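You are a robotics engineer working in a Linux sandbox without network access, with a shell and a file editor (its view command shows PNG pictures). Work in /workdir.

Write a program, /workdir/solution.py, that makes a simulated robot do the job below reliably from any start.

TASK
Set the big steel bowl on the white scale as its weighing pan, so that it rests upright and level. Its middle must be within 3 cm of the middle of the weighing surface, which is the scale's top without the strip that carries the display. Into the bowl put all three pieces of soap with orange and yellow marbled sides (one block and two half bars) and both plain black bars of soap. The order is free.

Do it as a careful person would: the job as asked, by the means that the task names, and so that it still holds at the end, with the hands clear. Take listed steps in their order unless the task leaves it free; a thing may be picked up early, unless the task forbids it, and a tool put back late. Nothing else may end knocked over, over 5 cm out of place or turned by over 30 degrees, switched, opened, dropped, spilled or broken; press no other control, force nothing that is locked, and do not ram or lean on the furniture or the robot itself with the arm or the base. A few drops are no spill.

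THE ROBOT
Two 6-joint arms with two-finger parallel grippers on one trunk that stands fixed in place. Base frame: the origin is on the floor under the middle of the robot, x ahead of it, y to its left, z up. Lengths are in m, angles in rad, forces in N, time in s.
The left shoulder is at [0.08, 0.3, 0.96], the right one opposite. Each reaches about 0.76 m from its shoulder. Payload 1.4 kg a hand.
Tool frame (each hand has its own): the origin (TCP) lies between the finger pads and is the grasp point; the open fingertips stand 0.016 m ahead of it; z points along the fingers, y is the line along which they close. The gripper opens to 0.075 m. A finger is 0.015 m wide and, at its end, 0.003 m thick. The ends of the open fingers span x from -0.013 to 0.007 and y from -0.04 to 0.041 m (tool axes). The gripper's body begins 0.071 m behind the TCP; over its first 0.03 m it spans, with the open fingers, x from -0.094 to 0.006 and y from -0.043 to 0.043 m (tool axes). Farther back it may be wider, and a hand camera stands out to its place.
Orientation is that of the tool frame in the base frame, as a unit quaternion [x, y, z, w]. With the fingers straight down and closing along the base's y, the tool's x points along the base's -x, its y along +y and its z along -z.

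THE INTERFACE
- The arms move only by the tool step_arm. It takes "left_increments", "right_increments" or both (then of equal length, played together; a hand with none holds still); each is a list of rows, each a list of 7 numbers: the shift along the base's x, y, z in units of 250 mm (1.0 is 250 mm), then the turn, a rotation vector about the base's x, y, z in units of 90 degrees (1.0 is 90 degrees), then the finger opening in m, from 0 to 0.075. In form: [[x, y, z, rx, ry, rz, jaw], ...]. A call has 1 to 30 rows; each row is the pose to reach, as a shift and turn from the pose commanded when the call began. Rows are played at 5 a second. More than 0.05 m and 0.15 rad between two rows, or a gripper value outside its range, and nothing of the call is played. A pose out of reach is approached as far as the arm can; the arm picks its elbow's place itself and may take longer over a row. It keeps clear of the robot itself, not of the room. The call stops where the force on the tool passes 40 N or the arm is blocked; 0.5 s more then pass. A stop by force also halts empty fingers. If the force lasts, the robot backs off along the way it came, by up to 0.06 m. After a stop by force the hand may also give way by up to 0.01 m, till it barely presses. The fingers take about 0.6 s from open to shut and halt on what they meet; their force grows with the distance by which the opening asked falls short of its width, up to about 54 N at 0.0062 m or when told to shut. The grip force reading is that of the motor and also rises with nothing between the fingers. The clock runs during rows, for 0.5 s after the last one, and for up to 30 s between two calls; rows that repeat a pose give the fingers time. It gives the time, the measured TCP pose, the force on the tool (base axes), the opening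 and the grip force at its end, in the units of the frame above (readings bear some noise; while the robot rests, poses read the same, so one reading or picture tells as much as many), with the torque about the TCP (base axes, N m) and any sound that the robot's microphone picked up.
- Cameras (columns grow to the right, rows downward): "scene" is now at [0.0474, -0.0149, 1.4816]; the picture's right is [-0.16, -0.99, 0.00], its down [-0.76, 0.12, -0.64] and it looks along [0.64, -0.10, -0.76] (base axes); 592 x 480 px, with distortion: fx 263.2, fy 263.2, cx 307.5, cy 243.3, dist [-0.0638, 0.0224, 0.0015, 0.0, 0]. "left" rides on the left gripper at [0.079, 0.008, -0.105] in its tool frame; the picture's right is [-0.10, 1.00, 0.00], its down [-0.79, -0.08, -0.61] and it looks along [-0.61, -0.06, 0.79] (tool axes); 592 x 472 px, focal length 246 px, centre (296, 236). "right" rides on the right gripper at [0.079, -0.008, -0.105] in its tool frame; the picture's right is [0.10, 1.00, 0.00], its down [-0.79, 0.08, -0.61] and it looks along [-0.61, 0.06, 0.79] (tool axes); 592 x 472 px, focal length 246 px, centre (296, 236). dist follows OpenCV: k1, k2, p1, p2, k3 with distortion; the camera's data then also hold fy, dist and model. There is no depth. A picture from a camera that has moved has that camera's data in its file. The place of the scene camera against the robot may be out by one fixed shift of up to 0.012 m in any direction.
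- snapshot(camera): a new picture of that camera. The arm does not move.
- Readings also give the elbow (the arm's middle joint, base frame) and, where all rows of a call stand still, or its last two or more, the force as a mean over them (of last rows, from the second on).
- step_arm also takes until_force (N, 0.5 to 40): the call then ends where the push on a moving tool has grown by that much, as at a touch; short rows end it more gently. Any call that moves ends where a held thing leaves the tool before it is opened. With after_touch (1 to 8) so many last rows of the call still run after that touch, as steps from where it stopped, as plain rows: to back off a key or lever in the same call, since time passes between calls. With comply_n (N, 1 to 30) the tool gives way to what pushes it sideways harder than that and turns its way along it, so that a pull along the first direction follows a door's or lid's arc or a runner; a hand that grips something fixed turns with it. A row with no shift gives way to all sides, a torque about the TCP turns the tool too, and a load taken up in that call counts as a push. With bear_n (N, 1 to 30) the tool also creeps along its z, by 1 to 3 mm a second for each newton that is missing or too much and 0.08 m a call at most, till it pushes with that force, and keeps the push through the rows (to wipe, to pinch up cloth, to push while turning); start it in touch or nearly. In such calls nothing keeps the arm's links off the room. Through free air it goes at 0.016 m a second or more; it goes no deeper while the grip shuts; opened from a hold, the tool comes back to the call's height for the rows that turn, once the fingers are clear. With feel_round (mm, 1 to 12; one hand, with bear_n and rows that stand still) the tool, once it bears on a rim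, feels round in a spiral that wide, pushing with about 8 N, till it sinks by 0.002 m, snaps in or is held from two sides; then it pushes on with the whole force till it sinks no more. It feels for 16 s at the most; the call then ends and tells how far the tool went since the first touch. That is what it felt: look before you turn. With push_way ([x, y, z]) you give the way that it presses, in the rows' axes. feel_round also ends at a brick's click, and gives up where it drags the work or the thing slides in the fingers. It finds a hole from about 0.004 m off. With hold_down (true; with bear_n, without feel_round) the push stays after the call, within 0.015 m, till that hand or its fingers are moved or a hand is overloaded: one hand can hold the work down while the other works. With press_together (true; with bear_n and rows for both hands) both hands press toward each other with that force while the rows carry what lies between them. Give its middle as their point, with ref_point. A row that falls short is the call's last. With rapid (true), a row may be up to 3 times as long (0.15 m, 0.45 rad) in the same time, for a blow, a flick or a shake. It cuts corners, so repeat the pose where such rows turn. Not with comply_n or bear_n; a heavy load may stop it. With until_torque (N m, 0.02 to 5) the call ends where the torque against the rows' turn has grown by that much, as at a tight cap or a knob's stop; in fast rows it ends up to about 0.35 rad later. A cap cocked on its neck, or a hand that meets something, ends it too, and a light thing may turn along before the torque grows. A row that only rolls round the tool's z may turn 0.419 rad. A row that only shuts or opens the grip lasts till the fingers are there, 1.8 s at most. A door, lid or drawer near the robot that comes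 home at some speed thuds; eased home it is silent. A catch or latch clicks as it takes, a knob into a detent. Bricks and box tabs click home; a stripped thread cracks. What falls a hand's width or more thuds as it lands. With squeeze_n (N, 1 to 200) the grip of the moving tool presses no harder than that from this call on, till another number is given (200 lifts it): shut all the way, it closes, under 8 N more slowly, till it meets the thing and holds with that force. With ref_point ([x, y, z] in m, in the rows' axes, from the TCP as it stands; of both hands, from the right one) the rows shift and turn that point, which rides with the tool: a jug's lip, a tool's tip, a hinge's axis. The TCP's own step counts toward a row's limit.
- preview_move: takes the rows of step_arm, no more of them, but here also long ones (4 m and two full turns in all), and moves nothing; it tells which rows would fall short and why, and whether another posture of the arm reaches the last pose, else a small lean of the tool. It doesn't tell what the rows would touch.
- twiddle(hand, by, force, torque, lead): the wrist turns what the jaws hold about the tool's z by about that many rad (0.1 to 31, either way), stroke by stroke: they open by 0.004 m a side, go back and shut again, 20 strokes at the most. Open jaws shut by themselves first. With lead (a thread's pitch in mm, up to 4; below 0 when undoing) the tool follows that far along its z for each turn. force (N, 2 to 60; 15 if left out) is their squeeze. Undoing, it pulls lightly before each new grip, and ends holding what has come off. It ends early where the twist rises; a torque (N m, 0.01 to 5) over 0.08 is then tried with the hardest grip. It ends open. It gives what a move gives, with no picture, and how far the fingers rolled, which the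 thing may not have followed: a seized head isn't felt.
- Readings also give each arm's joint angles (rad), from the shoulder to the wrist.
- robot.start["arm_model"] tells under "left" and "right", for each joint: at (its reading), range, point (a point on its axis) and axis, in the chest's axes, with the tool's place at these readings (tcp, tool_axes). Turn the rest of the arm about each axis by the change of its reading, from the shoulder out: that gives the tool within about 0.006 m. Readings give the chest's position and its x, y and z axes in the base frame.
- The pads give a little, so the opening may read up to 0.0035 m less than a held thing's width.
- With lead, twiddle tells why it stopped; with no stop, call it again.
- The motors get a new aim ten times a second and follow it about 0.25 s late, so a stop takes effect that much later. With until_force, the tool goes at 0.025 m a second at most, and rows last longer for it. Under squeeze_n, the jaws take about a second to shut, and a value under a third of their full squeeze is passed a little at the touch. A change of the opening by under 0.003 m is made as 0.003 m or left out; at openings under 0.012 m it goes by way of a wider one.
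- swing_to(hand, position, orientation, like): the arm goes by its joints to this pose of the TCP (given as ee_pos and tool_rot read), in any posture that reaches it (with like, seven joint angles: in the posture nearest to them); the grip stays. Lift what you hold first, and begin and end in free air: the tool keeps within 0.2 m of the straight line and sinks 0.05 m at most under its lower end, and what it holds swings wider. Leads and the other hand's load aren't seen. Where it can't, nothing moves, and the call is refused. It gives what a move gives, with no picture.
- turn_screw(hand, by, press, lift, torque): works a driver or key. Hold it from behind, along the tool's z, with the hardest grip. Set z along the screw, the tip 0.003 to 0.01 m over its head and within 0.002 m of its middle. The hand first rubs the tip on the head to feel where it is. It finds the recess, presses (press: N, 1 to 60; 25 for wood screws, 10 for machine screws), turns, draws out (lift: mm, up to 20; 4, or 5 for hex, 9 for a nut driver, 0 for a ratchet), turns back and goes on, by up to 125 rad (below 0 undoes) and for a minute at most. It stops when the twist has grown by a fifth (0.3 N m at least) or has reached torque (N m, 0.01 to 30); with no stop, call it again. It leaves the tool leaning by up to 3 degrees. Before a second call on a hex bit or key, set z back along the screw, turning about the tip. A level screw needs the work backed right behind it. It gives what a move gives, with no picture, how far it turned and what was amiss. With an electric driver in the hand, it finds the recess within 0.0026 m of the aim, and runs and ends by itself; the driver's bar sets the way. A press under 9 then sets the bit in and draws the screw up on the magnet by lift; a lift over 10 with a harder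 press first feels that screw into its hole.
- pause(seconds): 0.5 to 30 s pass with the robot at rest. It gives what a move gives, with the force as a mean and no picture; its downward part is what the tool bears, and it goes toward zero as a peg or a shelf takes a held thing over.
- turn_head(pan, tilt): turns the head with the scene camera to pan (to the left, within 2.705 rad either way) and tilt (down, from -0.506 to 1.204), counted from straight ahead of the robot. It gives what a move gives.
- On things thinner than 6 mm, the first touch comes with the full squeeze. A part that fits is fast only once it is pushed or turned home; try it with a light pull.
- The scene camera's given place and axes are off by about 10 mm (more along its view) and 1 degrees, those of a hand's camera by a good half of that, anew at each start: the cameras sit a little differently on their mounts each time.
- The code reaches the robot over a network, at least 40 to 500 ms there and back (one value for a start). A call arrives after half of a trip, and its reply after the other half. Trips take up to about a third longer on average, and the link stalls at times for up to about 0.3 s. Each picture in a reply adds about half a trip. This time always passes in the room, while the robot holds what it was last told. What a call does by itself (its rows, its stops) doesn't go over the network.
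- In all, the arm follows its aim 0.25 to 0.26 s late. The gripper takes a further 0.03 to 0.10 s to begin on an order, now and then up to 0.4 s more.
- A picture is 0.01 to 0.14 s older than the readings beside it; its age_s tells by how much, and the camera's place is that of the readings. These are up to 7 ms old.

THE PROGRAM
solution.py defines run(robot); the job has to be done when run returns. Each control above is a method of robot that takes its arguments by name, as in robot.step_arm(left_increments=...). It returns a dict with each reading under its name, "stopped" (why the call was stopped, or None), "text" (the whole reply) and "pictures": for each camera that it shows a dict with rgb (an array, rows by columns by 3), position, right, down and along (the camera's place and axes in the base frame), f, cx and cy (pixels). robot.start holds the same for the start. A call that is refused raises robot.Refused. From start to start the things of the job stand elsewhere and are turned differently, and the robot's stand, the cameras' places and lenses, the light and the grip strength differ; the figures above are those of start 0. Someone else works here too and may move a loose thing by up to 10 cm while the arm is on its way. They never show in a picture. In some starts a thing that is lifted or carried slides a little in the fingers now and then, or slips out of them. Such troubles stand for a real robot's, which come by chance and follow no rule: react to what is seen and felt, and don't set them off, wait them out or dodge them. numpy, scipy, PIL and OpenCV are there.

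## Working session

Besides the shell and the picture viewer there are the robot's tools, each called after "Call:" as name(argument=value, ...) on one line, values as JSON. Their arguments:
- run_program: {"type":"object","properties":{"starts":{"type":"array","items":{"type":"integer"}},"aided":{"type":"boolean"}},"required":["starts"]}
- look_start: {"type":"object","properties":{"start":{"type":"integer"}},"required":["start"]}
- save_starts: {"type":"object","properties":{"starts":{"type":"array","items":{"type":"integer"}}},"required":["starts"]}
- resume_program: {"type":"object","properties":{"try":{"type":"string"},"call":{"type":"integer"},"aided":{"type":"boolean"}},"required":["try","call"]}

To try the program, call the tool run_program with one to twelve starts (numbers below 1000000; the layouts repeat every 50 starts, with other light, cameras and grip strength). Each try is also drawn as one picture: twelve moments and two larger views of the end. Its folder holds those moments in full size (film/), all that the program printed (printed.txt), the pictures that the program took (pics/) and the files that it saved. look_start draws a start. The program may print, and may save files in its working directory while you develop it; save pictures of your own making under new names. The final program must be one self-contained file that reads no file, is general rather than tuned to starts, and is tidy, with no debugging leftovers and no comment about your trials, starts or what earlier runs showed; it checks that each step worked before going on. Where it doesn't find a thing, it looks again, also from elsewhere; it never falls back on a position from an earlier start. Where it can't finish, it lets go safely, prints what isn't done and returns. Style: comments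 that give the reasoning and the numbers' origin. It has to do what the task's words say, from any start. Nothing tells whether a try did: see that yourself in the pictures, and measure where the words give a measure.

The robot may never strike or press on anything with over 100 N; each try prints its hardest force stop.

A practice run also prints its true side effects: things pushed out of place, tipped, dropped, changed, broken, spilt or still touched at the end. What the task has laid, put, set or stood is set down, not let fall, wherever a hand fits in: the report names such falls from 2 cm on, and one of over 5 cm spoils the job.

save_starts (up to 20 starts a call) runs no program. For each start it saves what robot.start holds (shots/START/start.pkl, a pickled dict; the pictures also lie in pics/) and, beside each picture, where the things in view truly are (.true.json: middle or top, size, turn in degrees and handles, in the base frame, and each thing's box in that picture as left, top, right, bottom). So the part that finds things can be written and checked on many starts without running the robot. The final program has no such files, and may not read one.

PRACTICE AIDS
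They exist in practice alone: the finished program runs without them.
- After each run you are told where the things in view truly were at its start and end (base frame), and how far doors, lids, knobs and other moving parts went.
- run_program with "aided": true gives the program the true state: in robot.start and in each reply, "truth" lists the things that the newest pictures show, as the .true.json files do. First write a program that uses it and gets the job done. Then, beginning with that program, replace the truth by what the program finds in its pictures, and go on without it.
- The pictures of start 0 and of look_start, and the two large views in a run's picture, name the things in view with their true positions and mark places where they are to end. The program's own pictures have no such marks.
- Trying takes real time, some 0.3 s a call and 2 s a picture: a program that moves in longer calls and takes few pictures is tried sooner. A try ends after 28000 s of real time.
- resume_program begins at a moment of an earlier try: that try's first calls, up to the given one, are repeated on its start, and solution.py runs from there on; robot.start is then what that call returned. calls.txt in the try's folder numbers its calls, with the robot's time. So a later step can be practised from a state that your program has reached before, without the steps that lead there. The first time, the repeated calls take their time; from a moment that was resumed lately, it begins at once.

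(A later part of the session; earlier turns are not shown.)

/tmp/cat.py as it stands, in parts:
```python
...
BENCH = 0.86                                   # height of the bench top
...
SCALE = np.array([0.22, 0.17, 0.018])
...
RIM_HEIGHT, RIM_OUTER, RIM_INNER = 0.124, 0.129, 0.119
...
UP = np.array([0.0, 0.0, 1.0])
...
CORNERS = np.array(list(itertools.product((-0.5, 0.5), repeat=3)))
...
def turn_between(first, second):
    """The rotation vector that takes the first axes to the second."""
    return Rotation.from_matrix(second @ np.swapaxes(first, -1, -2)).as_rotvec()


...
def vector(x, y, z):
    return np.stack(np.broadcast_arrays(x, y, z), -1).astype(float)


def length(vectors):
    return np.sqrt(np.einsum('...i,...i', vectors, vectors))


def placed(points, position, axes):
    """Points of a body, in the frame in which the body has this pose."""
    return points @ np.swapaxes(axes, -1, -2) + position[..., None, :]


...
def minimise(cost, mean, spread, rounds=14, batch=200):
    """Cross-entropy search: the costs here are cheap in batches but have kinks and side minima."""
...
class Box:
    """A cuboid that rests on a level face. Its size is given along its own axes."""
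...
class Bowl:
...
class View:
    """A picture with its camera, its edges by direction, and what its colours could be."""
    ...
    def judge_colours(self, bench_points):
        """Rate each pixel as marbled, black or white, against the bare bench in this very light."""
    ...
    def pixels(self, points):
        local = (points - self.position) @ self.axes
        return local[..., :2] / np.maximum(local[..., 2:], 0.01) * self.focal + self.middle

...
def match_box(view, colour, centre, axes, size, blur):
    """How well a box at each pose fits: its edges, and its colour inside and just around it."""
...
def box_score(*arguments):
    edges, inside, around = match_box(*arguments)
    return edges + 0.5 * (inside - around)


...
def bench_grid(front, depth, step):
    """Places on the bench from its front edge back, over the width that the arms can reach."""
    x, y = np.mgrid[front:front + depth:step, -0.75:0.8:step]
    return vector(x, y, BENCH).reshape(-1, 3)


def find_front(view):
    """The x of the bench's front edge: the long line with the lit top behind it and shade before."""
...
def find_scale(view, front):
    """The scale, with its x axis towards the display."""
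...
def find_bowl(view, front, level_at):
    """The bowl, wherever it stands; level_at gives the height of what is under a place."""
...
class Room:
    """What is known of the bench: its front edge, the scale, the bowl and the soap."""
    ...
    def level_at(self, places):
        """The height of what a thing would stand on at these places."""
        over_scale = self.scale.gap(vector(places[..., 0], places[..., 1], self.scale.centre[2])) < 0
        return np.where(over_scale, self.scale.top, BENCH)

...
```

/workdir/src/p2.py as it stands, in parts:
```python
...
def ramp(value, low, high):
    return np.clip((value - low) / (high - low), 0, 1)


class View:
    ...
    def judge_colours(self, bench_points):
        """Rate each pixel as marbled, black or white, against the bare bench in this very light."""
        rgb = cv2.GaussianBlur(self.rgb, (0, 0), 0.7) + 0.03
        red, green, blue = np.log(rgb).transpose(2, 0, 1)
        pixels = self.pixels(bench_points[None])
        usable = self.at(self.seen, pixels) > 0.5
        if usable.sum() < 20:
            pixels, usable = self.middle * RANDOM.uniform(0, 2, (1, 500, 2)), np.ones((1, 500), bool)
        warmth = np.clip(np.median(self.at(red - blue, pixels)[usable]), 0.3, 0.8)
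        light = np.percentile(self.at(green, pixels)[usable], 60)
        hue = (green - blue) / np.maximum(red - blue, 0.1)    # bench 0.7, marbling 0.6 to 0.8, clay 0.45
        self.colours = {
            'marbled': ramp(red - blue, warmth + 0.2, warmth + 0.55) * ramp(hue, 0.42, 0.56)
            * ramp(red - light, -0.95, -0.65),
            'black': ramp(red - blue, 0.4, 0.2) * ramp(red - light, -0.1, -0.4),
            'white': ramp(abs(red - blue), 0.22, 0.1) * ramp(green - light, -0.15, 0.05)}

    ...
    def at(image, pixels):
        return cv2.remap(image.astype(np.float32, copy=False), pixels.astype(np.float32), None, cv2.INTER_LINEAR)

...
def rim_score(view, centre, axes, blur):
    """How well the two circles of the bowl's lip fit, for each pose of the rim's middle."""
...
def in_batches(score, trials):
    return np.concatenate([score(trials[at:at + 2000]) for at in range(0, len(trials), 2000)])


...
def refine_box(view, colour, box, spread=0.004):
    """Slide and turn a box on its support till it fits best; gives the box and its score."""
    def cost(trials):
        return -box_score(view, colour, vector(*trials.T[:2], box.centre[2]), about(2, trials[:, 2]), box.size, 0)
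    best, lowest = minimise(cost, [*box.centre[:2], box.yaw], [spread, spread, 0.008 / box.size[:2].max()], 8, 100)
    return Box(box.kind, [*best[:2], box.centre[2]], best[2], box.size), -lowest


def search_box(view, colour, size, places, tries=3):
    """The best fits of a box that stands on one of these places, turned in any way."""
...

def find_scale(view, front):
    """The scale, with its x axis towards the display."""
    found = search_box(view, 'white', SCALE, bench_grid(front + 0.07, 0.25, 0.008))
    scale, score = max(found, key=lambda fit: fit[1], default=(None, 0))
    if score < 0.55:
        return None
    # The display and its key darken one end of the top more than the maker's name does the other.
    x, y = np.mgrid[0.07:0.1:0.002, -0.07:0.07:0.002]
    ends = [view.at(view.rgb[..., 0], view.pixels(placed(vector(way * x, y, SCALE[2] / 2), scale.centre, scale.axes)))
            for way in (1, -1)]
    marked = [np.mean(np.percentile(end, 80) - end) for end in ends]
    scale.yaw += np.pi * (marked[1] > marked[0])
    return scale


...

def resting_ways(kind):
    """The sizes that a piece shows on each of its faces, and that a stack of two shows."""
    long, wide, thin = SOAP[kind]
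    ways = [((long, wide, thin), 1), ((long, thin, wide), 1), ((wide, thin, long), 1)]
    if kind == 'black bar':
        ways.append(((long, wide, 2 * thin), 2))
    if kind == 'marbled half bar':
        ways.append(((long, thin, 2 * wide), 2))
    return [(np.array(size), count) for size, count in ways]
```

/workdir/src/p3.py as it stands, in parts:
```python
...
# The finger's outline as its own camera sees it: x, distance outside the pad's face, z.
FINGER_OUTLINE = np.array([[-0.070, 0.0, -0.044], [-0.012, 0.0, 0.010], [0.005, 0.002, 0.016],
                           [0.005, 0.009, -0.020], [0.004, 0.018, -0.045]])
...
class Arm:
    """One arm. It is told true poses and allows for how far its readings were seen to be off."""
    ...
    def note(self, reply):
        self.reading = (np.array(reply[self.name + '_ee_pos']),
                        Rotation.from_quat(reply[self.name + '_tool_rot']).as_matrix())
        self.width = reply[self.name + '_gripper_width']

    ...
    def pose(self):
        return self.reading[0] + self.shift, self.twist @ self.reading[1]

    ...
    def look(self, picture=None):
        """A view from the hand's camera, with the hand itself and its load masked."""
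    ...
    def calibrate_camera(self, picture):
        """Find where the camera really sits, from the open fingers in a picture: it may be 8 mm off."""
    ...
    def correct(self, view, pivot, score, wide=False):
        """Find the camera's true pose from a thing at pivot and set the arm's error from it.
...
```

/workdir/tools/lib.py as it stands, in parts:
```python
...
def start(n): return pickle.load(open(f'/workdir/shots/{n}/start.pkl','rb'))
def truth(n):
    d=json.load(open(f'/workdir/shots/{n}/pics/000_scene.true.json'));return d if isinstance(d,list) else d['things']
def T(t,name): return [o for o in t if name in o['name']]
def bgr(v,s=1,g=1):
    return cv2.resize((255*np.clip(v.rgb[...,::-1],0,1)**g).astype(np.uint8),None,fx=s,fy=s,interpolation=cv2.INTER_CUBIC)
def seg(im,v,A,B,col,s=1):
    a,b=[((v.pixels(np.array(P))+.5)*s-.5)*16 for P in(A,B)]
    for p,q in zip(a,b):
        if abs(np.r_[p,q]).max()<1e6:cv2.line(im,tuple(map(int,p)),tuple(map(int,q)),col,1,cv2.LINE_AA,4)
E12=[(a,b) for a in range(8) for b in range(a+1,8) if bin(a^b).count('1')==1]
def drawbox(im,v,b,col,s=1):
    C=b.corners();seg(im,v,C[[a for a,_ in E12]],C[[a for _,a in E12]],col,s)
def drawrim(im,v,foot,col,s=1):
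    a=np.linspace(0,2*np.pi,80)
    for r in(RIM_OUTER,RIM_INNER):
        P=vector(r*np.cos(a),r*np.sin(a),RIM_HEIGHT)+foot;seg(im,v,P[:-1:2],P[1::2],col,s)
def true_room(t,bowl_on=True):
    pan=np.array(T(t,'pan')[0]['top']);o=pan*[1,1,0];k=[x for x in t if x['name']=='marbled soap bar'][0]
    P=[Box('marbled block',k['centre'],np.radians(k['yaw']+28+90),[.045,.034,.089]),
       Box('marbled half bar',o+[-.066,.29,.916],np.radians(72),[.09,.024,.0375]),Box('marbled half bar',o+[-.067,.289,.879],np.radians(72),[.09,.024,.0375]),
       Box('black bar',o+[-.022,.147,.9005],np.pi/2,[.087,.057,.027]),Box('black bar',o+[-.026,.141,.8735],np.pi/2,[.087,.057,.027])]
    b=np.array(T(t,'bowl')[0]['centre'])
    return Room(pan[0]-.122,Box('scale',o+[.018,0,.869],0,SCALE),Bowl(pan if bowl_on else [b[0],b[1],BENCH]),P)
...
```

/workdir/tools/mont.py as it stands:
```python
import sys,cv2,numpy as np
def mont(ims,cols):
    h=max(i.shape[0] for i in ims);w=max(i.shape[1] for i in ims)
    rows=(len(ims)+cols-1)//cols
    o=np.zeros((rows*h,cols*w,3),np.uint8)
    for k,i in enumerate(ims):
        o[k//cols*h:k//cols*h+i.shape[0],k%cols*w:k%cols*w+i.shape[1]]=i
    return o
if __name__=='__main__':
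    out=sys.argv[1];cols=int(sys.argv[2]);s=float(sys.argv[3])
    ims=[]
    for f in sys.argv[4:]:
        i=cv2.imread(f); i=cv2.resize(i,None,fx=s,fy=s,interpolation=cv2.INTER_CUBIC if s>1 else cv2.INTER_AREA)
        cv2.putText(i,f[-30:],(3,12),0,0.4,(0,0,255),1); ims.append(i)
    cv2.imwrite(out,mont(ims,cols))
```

View /workdir/view/a.png

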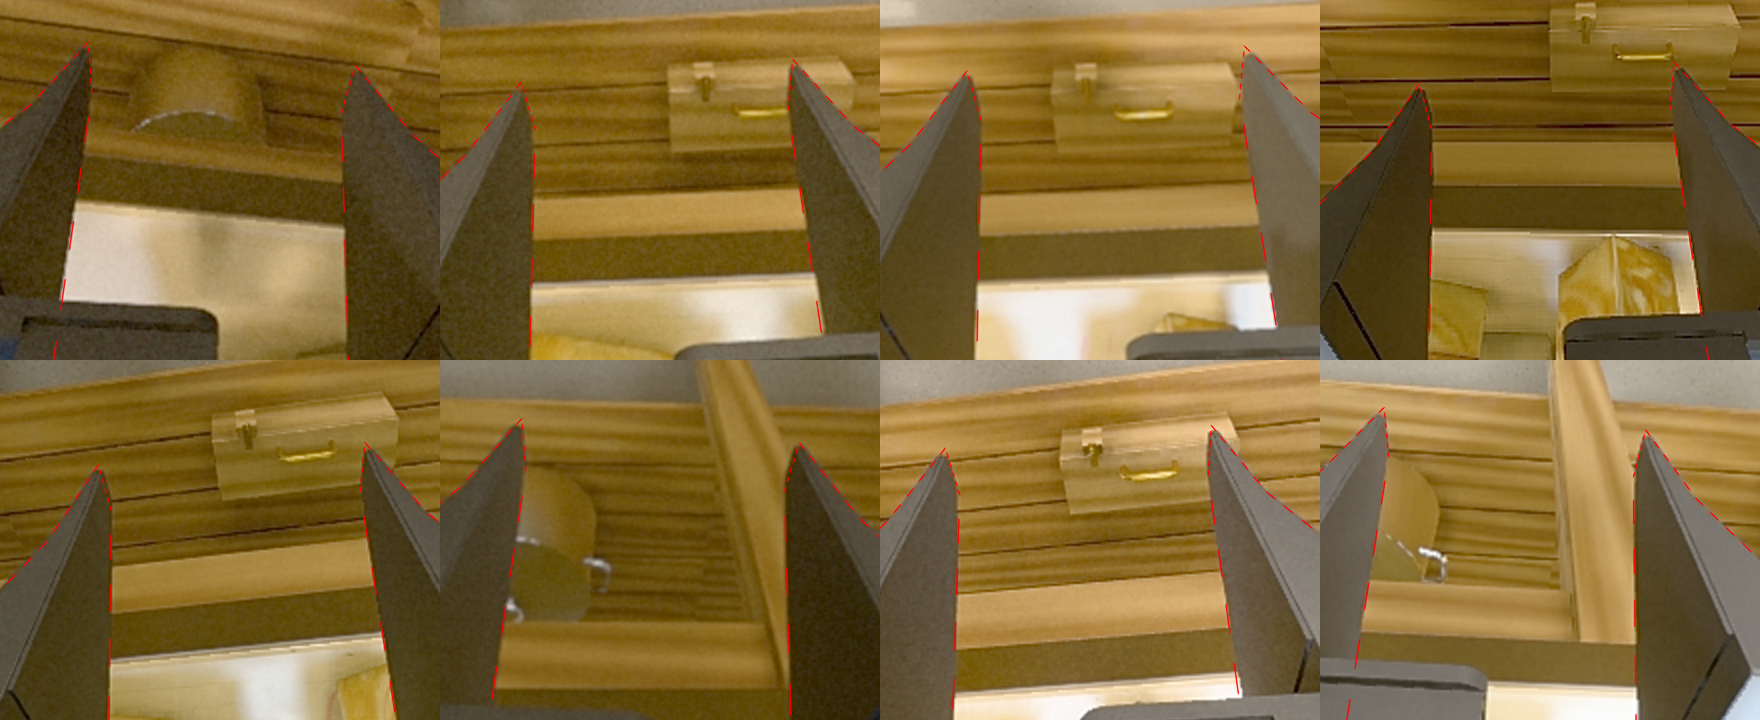

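```bash
cd /workdir; python - <<'E'
s=open('src/p3.py').read()
a=s.index('FINGER_OUTLINE = np');b=s.index('\n\n',a)
s=s[:a]+'''FINGER_OUTLINE = np.array([[-41, 0, -38], [-7.3, 0, 12], [8, 0.8, 14.5], [8.3, 7.2, -17.3], [6.5, 19.4, -41]]) / 1000'''+s[b:]
open('src/p3.py','w').write(s)
E
cat > /tmp/t4.py <<'E'
exec(open('/workdir/tools/lib.py').read())
ims=[]
for n in (1,5,15):
    L=pickle.load(open(f'/workdir/runs/007_start{n}/log.pkl','rb'));S=[a for a in L if 'state' in a and 'left' in a['pictures']]
    class R: start=L[0]
    room=true_room(L[0]['truth'],False);arm=Arm(R,'left');arm.camera_at,s=arm.calibrate_camera(L[0]['pictures']['left'])
    P=room.pieces;P=[P[0],Box('marbled half bar',(P[1].centre+P[2].centre)/2,P[1].yaw,[.09,.024,.075]),P[3]]
    for k,ps in((0,(0,1,2)),(1,(1,2)),(2,(1,2)),(5,(0,1,2)),(8,(2,)),(9,(2,))):
        arm.note(S[k]['state']);v=arm.look(S[k]['pictures']['left']);v.judge_colours(bench_grid(room.front+.01,.09,.01));im=bgr(v);im[v.seen==0]//=2
        for j in ps:
            p=P[j];col='black' if j==2 else 'marbled';t0=time.time()
            s,sh,tu=arm.correct(v,p.centre,lambda c,a,b:box_score(v,col,c,a@p.axes,p.size,b))
            C=placed(CORNERS*p.size,p.centre+sh,tu@p.axes);seg(im,v,C[[a for a,_ in E12]],C[[a for _,a in E12]],(255,0,0))
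            pos=arm.pose[0];shift=p.centre+tu.T@(pos-p.centre-sh)-pos
            print(n,k,j,round(s,2),np.array(match_box(v,col,(p.centre+sh)[None],(tu@p.axes)[None],p.size,0)).T[0].round(2),'shift',(shift*1000).round(),'twist',-np.degrees(turn_between(np.eye(3),tu)).round(1),f'{time.time()-t0:.1f}s')
        if k in(0,1,5,9):ims.append(im[:300,80:520])
cv2.imwrite('/workdir/view/a.png',mont(ims,4))
E
python /tmp/t4.py
```

```text
1 0 0 0.75 [0.55 0.48 0.08] shift [ 3. -3.  3.] twist [0.2 0.5 1.4] 0.5s
1 0 1 0.8 [0.48 0.84 0.2 ] shift [7. 1. 2.] twist [ 0.6  2.4 -2.7] 0.4s
1 0 2 0.77 [0.53 0.49 0.  ] shift [-11.  -2.  -2.] twist [ 0.9 -2.3 -0.8] 0.4s
1 1 1 0.87 [0.54 0.79 0.12] shift [3. 3. 5.] twist [ 0.3  2.6 -2. ] 0.4s
1 1 2 0.82 [0.61 0.44 0.01] shift [-7. -2. -1.] twist [ 1.6 -1.3 -1. ] 0.4s
1 2 1 0.81 [0.49 0.72 0.07] shift [1. 4. 1.] twist [-0.9 -0.4 -2.3] 0.4s
1 2 2 0.86 [0.55 0.62 0.01] shift [ 5.  1. -1.] twist [ 0.8  0.8 -2.6] 0.4s
1 5 0 0.65 [0.35 0.68 0.07] shift [-18.  -4.   4.] twist [ 0.7 -0.3 -6. ] 0.4s
1 5 1 0.81 [0.54 0.76 0.23] shift [-4. -2.  6.] twist [ 1.1  1.1 -1.6] 0.4s
1 5 2 0.96 [0.65 0.63 0.01] shift [-8. -1. -3.] twist [ 1.3 -1.3 -1.7] 0.4s
1 8 2 0.88 [0.66 0.46 0.01] shift [-4. -2. -5.] twist [ 2.7 -1.7 -0.7] 0.4s
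1 9 2 0.96 [0.58 0.77 0.  ] shift [ 7. -1. -4.] twist [ 0.3  1.6 -2.4] 0.4s
5 0 0 0.71 [0.42 0.71 0.1 ] shift [-17.  -0.   8.] twist [ 0.3 -2.7  1.1] 0.4s
5 0 1 0.74 [0.46 0.83 0.28] shift [ 6.  5. -3.] twist [-0.7 -0.1 -1.4] 0.3s
5 0 2 0.77 [0.51 0.54 0.  ] shift [ 4.  1. 10.] twist [ 2.2  2.5 -0.2] 0.3s
5 1 1 0.82 [0.55 0.78 0.25] shift [3. 2. 7.] twist [ 0.8  1.1 -0.5] 0.4s
5 1 2 0.82 [0.58 0.51 0.02] shift [-7. -4.  0.] twist [ 2.3 -2.8  1.2] 0.4s
5 2 1 0.82 [0.55 0.68 0.12] shift [ 4. -1.  5.] twist [2.  0.6 0.5] 0.4s
5 2 2 0.88 [0.57 0.63 0.01] shift [ 6. -1.  3.] twist [ 1.3  0.6 -0.3] 0.4s
5 5 0 0.66 [0.26 0.83 0.02] shift [-2. 13.  8.] twist [-0.4  0.4 -3.9] 0.4s
5 5 1 0.75 [0.53 0.77 0.33] shift [-1. -1.  7.] twist [ 0.9  0.1 -0.7] 0.4s
5 5 2 0.93 [0.6  0.67 0.02] shift [8. 1. 5.] twist [ 0.9  2.5 -1.2] 0.4s
5 8 2 0.95 [0.62 0.68 0.01] shift [ 9. -4.  6.] twist [1.7 2.9 0.8] 0.4s
5 9 2 0.98 [0.57 0.82 0.  ] shift [ 5. -4. -2.] twist [ 0.5  0.5 -0.1] 0.4s
15 0 0 0.64 [0.48 0.56 0.22] shift [ 4. -3. -3.] twist [-0.3  4.3  2.9] 0.4s
15 0 1 0.72 [0.43 0.79 0.19] shift [ 5. -4. -7.] twist [-0.3  1.9  3.3] 0.4s
15 0 2 0.76 [0.5  0.56 0.01] shift [ 2. -2.  7.] twist [0.4 4.9 2.4] 0.4s
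15 1 1 0.79 [0.54 0.77 0.22] shift [ 3.  5. -3.] twist [-0.5  5.7  2.1] 0.4s
15 1 2 0.82 [0.54 0.59 0.01] shift [-11.  -1.  -7.] twist [0.7 0.4 4. ] 0.4s
15 2 1 0.77 [0.49 0.72 0.14] shift [-3.  4. -4.] twist [0.5 2.  3.3] 0.4s
15 2 2 0.78 [0.49 0.6  0.  ] shift [-9.  2. -2.] twist [1.4 2.1 4.1] 0.4s
15 5 0 0.71 [0.36 0.84 0.08] shift [29.  1.  7.] twist [-0.9  4.7 12.7] 0.4s
15 5 1 0.63 [0.42 0.74 0.32] shift [-6.  5. -1.] twist [-2.   1.6 -0.2] 0.4s
15 5 2 0.88 [0.57 0.65 0.  ] shift [-9. -5. -7.] twist [1.  0.5 3.1] 0.4s
15 8 2 0.91 [0.61 0.67 0.01] shift [  4.   5. -10.] twist [0.9 5.  2.3] 0.4s
15 9 2 0.88 [0.55 0.68 0.  ] shift [ -6.   3. -10.] twist [0.3 3.3 1.7] 0.4s
```

View /workdir/view/a.png

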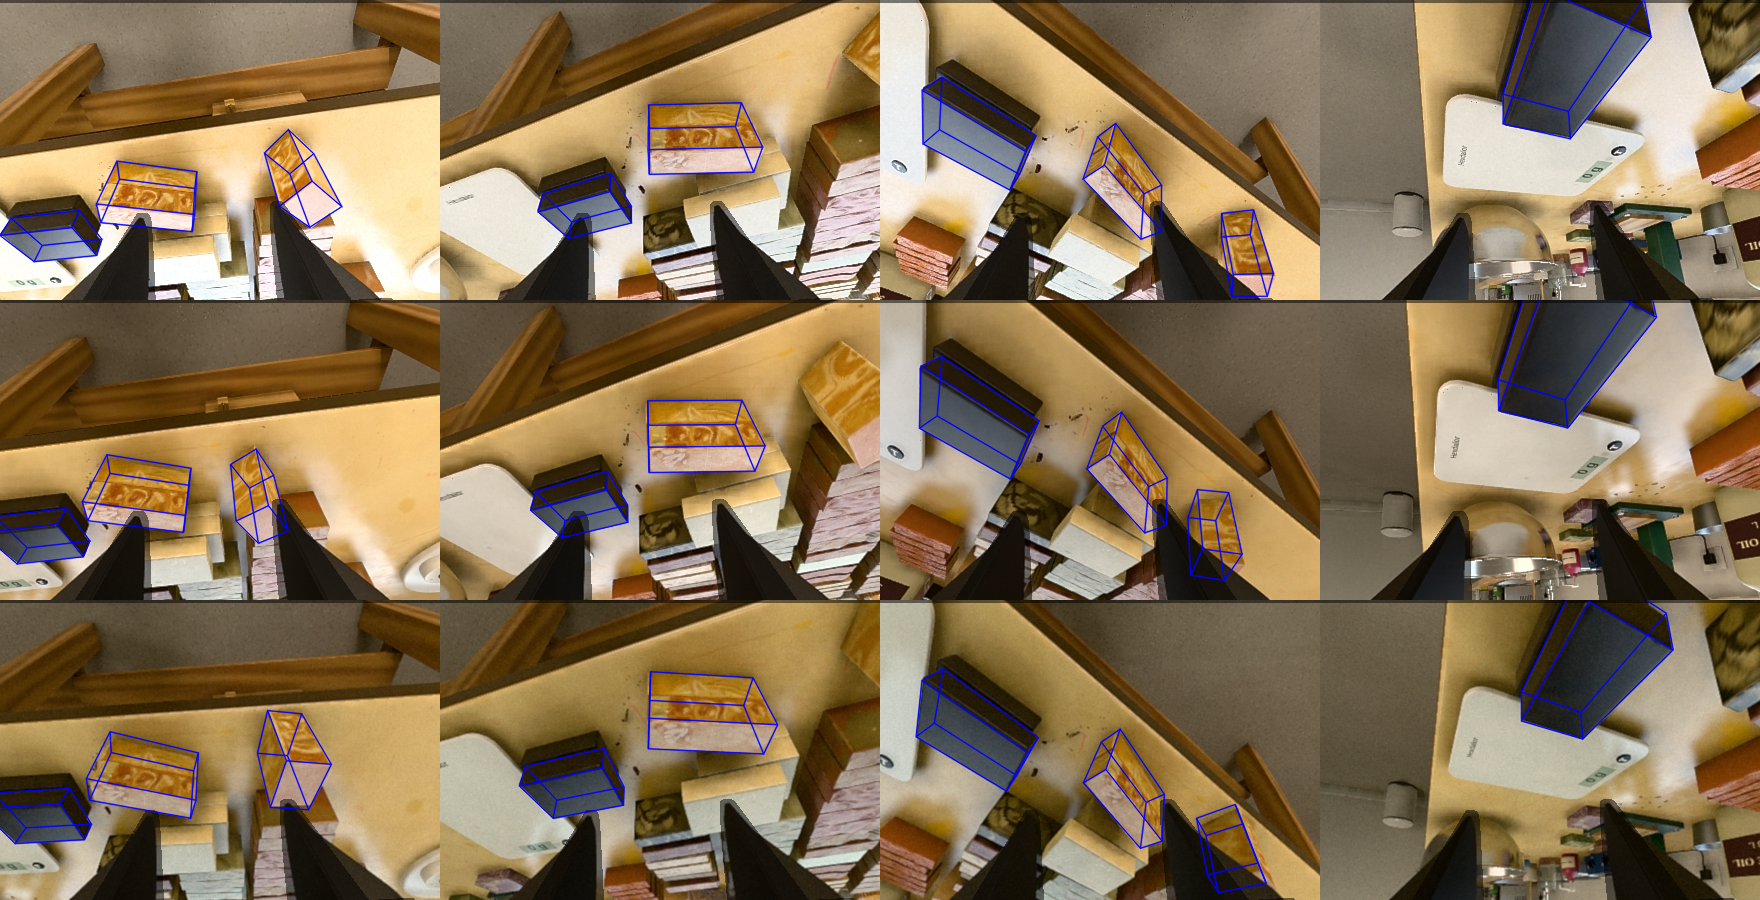

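```bash
cd /workdir; cat > /tmp/t5.py <<'E'
exec(open('/workdir/tools/lib.py').read())
L=pickle.load(open(f'/workdir/runs/008_start5/log.pkl','rb'))
print([o for a in L for o in a.get('truth',[]) if o['name']=='kitchen scale'][:1])
ims=[]
for n in (1,5,15):
    L=pickle.load(open(f'/workdir/runs/007_start{n}/log.pkl','rb'));a=[a for a in L if 'state' in a and 'scene' in a['pictures']][0]
    v=View(a['pictures']['scene']);f=find_front(v);v.judge_colours(bench_grid(f+.01,.09,.02));sc=find_scale(v,f);bw,s=find_bowl(v,f,lambda p:BENCH+0*p[:,0])
    im=bgr(v,5);drawbox(im,v,sc,(0,0,255),5);drawrim(im,v,bw.foot,(0,0,255),5);seg(im,v,[[f,-.5,BENCH]],[[f,.5,BENCH]],(255,0,0),5)
    u=(v.pixels(sc.centre)*5).astype(int);ims.append(im[u[1]-230:u[1]+250,u[0]-200:u[0]+200]);u=(v.pixels(bw.foot+UP*.1)*5).astype(int);ims.append(im[u[1]-230:u[1]+250,u[0]-290:u[0]+290]);print(s)
cv2.imwrite('/workdir/view/a.png',np.vstack([np.hstack([cv2.copyMakeBorder(i,0,0,0,180,0) for i in ims[0::2]]),np.hstack(ims[1::2])]))
E
python /tmp/t5.py
```

```text
[{'name': 'kitchen scale', 'centre': [0.53, -0.08, 0.869], 'size': [0.17, 0.22, 0.018], 'yaw': 90.0, 'tilt': 0, 'foot_top_z': [0.86, 0.878]}]
0.42681798
0.44216278
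0.3720027
```

View /workdir/view/a.png

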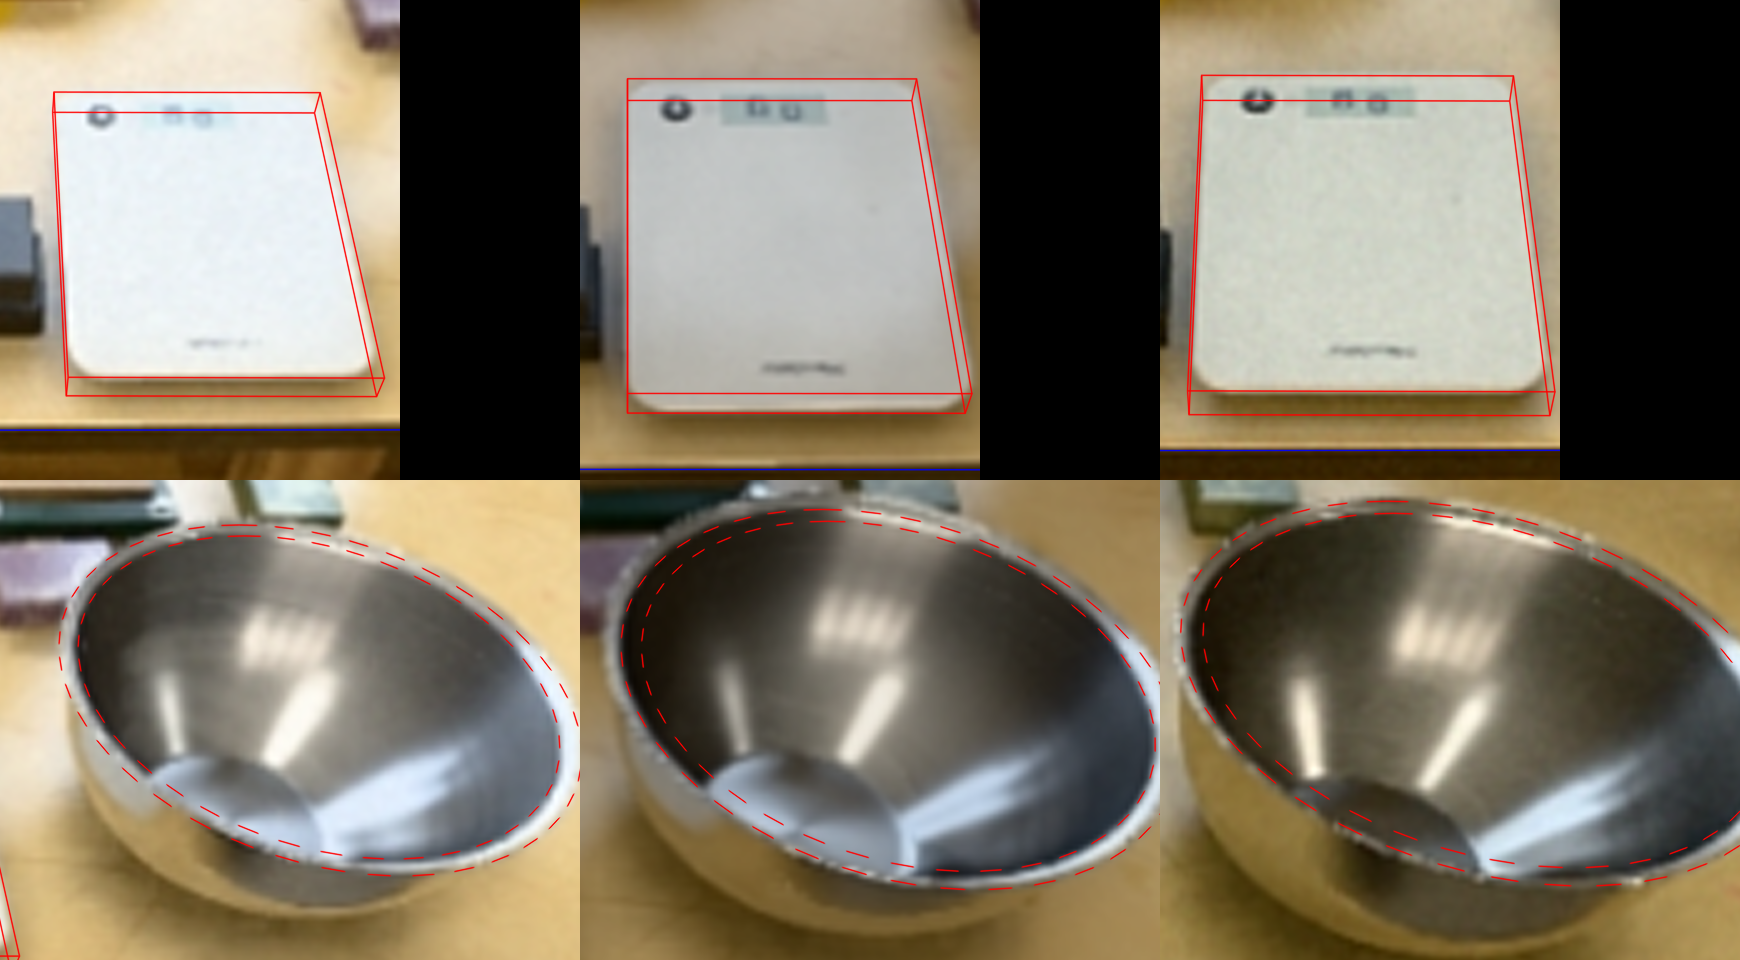

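```bash
cd /workdir; python - <<'E'
s=open('src/p2.py').read()
a=s.index('def find_scale');b=s.index('def resting_ways')
s=s[:a]+'''PLATE = np.array([*SCALE[:2], 0.002])                          # of the scale only its top shows


def refine_scale(view, scale, spread=0.004):
    plate, score = refine_box(view, 'white', Box('scale', scale.centre + UP * SCALE[2] / 2, scale.yaw, PLATE), spread)
    return Box('scale', plate.centre - UP * SCALE[2] / 2, plate.yaw, SCALE), score


def find_scale(view, front):
    """The scale, with its x axis towards the display; None if it isn't in sight."""
    found = search_box(view, 'white', PLATE, bench_grid(front + 0.07, 0.2, 0.008) + UP * (SCALE[2] - 0.001), 8)
    plate, score = max(found, key=lambda fit: fit[1], default=(None, 0))
    if score < 0.6:
        return None
    # The display and its key darken one end of the top more than the maker's name does the other.
    x, y = np.mgrid[0.07:0.1:0.002, -0.07:0.07:0.002]
    ends = [view.at(view.rgb[..., 0], view.pixels(placed(vector(way * x, y, 0), plate.centre, plate.axes)))
            for way in (1, -1)]
    marked = [np.mean(np.percentile(end, 80) - end) for end in ends]
    return Box('scale', plate.centre - UP * SCALE[2] / 2, plate.yaw + np.pi * (marked[1] > marked[0]), SCALE)


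def refine_bowl(view, foot, spread=0.004):
    best, lowest = minimise(lambda some: -rim_score(view, vector(*some.T, foot[2] + RIM_HEIGHT), np.eye(3), 0),
                            foot[:2], [spread] * 2, 6, 100)
    return Bowl([*best, foot[2]]), -lowest


def find_bowl(view, room):
    """The bowl, on the bench or on the scale; None if it isn't in sight."""
    feet = bench_grid(room.front, 0.36, 0.006)
    feet[:, 2] = room.level_at(feet)
    angle = np.linspace(-2, 2, 16)
    wall = vector(0.105 * np.cos(angle), 0.105 * np.sin(angle), RIM_HEIGHT)

    def score(some):
        # The wall mirrors the dim room, which tells the bowl from other round things.
        dark = view.at(view.colours['dark'], view.pixels(some[:, None] + wall)).mean(1)
        return rim_score(view, some + UP * RIM_HEIGHT, np.eye(3), 1) + 0.15 * dark

    bowl, fit = refine_bowl(view, feet[in_batches(score, feet).argmax()])
    return bowl if fit > 0.25 else None


def range_error(view, scale, bowl):
    """The camera's error along its view, from how large the scale and the bowl look."""
    position, sight = view.position, (scale.centre - view.position) / length(scale.centre - view.position)
    shifts = np.linspace(-0.042, 0.042, 15)
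    scores = []
    for shift in shifts:
        view.position = position + shift * sight
        scores.append(0.5 * refine_scale(view, scale)[1] + refine_bowl(view, bowl.foot, 0.008)[1] - 15 * shift ** 2)
    view.position = position
    return shifts[np.convolve(scores, (1, 2, 1), 'same').argmax()] * sight


'''+s[b:]
s=s.replace("""            'black': ramp(red - blue, 0.4, 0.2) * ramp(red - light, -0.1, -0.4),
""","""            # The black bars' tops shine blue-grey; their sides are very dark and tinted by the bench.
            'black': np.maximum(ramp(red - blue, 0.3, 0.1) * ramp(red - light, -0.1, -0.4),
                                ramp(red - blue, 0.7, 0.45) * ramp(red - light, -0.8, -1.1)),
            'dark': ramp(green - light, -0.2, -0.6),
""")
open('src/p2.py','w').write(s)
E
cat > /tmp/t1.py <<'E'
exec(open('/workdir/tools/lib.py').read())
D=[]
for n in range(40):
    t0=time.time();v=View(start(n)['pictures']['scene']);t=truth(n);pan=np.array(T(t,'pan')[0]['top']);b=np.array(T(t,'bowl')[0]['centre'])
    f=find_front(v);v.judge_colours(bench_grid(f+.01,.09,.02));sc=find_scale(v,f)
    if sc is None: print(n,'no scale');continue
    room=Room(f,sc,None);bw=find_bowl(v,room)
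    if bw is None: print(n,'no bowl');continue
    e=range_error(v,sc,bw);v.position=v.position+e;room.scale,s1=refine_scale(v,sc);bw,s=refine_bowl(v,bw.foot,.008);m=room.pan;f=find_front(v)
    D.append([f-m[0],*(m-pan)[:2],*((bw.foot-b)-(m-pan))[:2],np.radians(1)*room.scale.yaw,e[0]/.62,s1,s])
    if abs(np.array(D[-1][3:5])).max()>.009 or s1<.8 or abs(np.sin(sc.yaw/2))>.03:print(n,np.array(D[-1]),f'{time.time()-t0:.1f}')
print(np.percentile(D,[0,10,50,90,100],axis=0))
E
python /tmp/t1.py
```

```text
10 [-0.111  0.005 -0.005 -0.012  0.007 -0.     0.     0.944  0.423] 1.2
18 [-0.07  -0.046  0.722  0.038 -0.686  0.091  0.019  0.816  0.32 ] 1.3
30 [-0.109 -0.001  0.007 -0.006  0.005 -0.    -0.006  0.753  0.344] 1.3
[[-0.116 -0.046 -0.02  -0.012 -0.686 -0.    -0.033  0.753  0.285]
 [-0.115 -0.018 -0.014 -0.006 -0.004 -0.    -0.025  0.881  0.304]
 [-0.113 -0.005  0.002  0.001  0.003 -0.    -0.003  1.059  0.349]
 [-0.111  0.009  0.019  0.006  0.006  0.     0.018  1.112  0.421]
 [-0.07   0.019  0.722  0.038  0.009  0.091  0.019  1.123  0.454]]
```

```bash
cd /workdir && ls && wc -l src/*.py && cat src/p1.py
```

```text
exp
pics
runs
shots
solution.py
src
start0
tools
view
  166 src/p1.py
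  255 src/p2.py
  237 src/p3.py
  204 src/p4.py
  862 total
"""Set the steel bowl on the scale and lay the marbled and the black soap into it.

The head camera finds the things by matching their outlines and colours. The right hand
carries the bowl by its rim; the soap is then moved piece by piece. The arms are soft and read
some degrees off, so each hand looks with its own camera before it grips or enters the bowl,
and it feels a set-down from how the arm falls behind its command. The bench is looked over
again after every step, so whatever was moved or has slipped is taken from where it then lies.

Lengths are in m and angles in rad, in the base frame. A pose is a pair (position, axes).
Most functions take whole stacks of candidates along their leading dimensions.
"""
import itertools

import cv2
import numpy as np
from scipy.spatial.transform import Rotation

# Sizes of the furniture and the things, measured on them.
BENCH = 0.86                                   # height of the bench top
STOCK_FROM, STOCK_HEIGHT = 0.105, 0.085        # other soap fills the bench behind a front strip
SCALE = np.array([0.22, 0.17, 0.018])
DISPLAY_STRIP = 0.036                          # along one short side of the scale's top
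RIM_HEIGHT, RIM_OUTER, RIM_INNER = 0.124, 0.129, 0.119
BOWL_R = np.array([0, 0.05, 0.07, 0.084, 0.101, 0.111, 0.117, 0.12, 0.129])    # wall profile
BOWL_Z = np.array([0, 0.0001, 0.012, 0.025, 0.05, 0.075, 0.1, 0.122, 0.124])
SOAP = {'marbled block': (0.089, 0.045, 0.034),                                # longest side first
        'marbled half bar': (0.090, 0.0375, 0.024),
        'black bar': (0.087, 0.057, 0.027)}
WANTED = {'marbled block': 1, 'marbled half bar': 2, 'black bar': 2}

OPEN = 0.075
UP = np.array([0.0, 0.0, 1.0])
FINGERS_DOWN = np.diag([-1.0, 1.0, -1.0])
CORNERS = np.array(list(itertools.product((-0.5, 0.5), repeat=3)))
RANDOM = np.random.default_rng(0)


class Setback(Exception):
    """A step did not go as it should; the bench has to be looked at afresh."""


# ------------------------------------------------------------------------------- geometry

def rotation(vector):
    return Rotation.from_rotvec(vector).as_matrix()


def turn_between(first, second):
    """The rotation vector that takes the first axes to the second."""
    return Rotation.from_matrix(second @ np.swapaxes(first, -1, -2)).as_rotvec()


def about(axis, angle):
    """Rotation about the x, y or z axis (0, 1 or 2)."""
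    i, j = (axis + 1) % 3, (axis + 2) % 3
    matrix = np.zeros(np.shape(angle) + (3, 3))
    matrix[..., axis, axis] = 1
    matrix[..., i, i] = matrix[..., j, j] = np.cos(angle)
    matrix[..., j, i] = np.sin(angle)
    matrix[..., i, j] = -np.sin(angle)
    return matrix


def hand_axes(heading, tilt, bank=0.0):
    """Fingers down, then tilted towards the heading; bank tips the line they close along."""
    return about(2, heading) @ about(0, bank) @ about(1, -tilt) @ FINGERS_DOWN


def vector(x, y, z):
    return np.stack(np.broadcast_arrays(x, y, z), -1).astype(float)


def length(vectors):
    return np.sqrt(np.einsum('...i,...i', vectors, vectors))


def placed(points, position, axes):
    """Points of a body, in the frame in which the body has this pose."""
    return points @ np.swapaxes(axes, -1, -2) + position[..., None, :]


def short_of(wanted, value):
    return np.maximum(0, wanted - value)


def minimise(cost, mean, spread, rounds=14, batch=200):
    """Cross-entropy search: the costs here are cheap in batches but have kinks and side minima."""
    mean = np.array(mean, float)
    best, covariance = mean, np.diag(np.square(spread))
    for _ in range(rounds):
        trials = RANDOM.multivariate_normal(mean, covariance, batch, check_valid='ignore')
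        trials[0], trials[1] = best, mean
        costs = cost(trials)
        elite = trials[np.argsort(costs)[:batch // 10]]
        covariance = 0.25 * covariance + 0.75 * (elite - mean).T @ (elite - mean) / len(elite)
        best, mean = elite[0], elite.mean(0)
    return best, costs.min()


class Box:
    """A cuboid that rests on a level face. Its size is given along its own axes."""

    def __init__(self, kind, centre, yaw, size):
        self.kind, self.yaw = kind, yaw
        self.centre, self.size = np.array(centre, float), np.array(size, float)

    @property
    def axes(self):
        return about(2, self.yaw)

    @property
    def bottom(self):
        return self.centre[2] - self.size[2] / 2

    @property
    def top(self):
        return self.centre[2] + self.size[2] / 2

    def corners(self):
        return placed(CORNERS * self.size, self.centre, self.axes)

    def skin(self):
        """Points on its faces, at most about 15 mm apart."""
        steps = [np.linspace(-0.5, 0.5, int(np.ceil(side / 0.015)) + 1) for side in self.size]
        grid = np.array(list(itertools.product(*steps)))
        return placed(grid[abs(grid).max(1) > 0.49] * self.size, self.centre, self.axes)

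    def gap(self, points):
        """Distance of points from it, below zero inside."""
        over = abs((points - self.centre) @ self.axes) - self.size / 2
        deepest = np.maximum(np.maximum(over[..., 0], over[..., 1]), over[..., 2])
        return length(np.maximum(over, 0)) + np.minimum(deepest, 0)


def wall_table():
    """Distance from the bowl's wall, by radius and height, in steps of 2 mm."""
    along = np.linspace(0, len(BOWL_R) - 1, 250)
    wall_r, wall_z = (np.interp(along, range(len(part)), part) for part in (BOWL_R, BOWL_Z))
    r, z = np.mgrid[0:0.2:0.002, -0.03:0.2:0.002]
    return np.hypot(r[..., None] - wall_r, z[..., None] - wall_z).min(-1) - 0.003


class Bowl:
    WALL = wall_table()

    def __init__(self, foot, lean=0.0):
        self.foot, self.lean = np.array(foot, float), lean

    def gap(self, points):
        local = points - self.foot
        i = np.hypot(local[..., 0], local[..., 1]) / 0.002 + 0.5
        j = (local[..., 2] + 0.03) / 0.002 + 0.5
        rows, columns = self.WALL.shape
        return self.WALL[np.minimum(i, rows - 1).astype(int), np.clip(j, 0, columns - 1).astype(int)]

    def above_floor(self, points):
        """Height of points over the bowl's inside, which lies 3 to 4 mm within the profile."""
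        local = points - self.foot
        r = np.hypot(local[..., 0], local[..., 1]) + 0.004
        return local[..., 2] - 0.003 - np.interp(r, BOWL_R, BOWL_Z)

    def skin(self):
        angle = np.linspace(0, 2 * np.pi, 36, endpoint=False)[:, None]
        return vector(BOWL_R * np.cos(angle), BOWL_R * np.sin(angle), BOWL_Z).reshape(-1, 3) + self.foot
```

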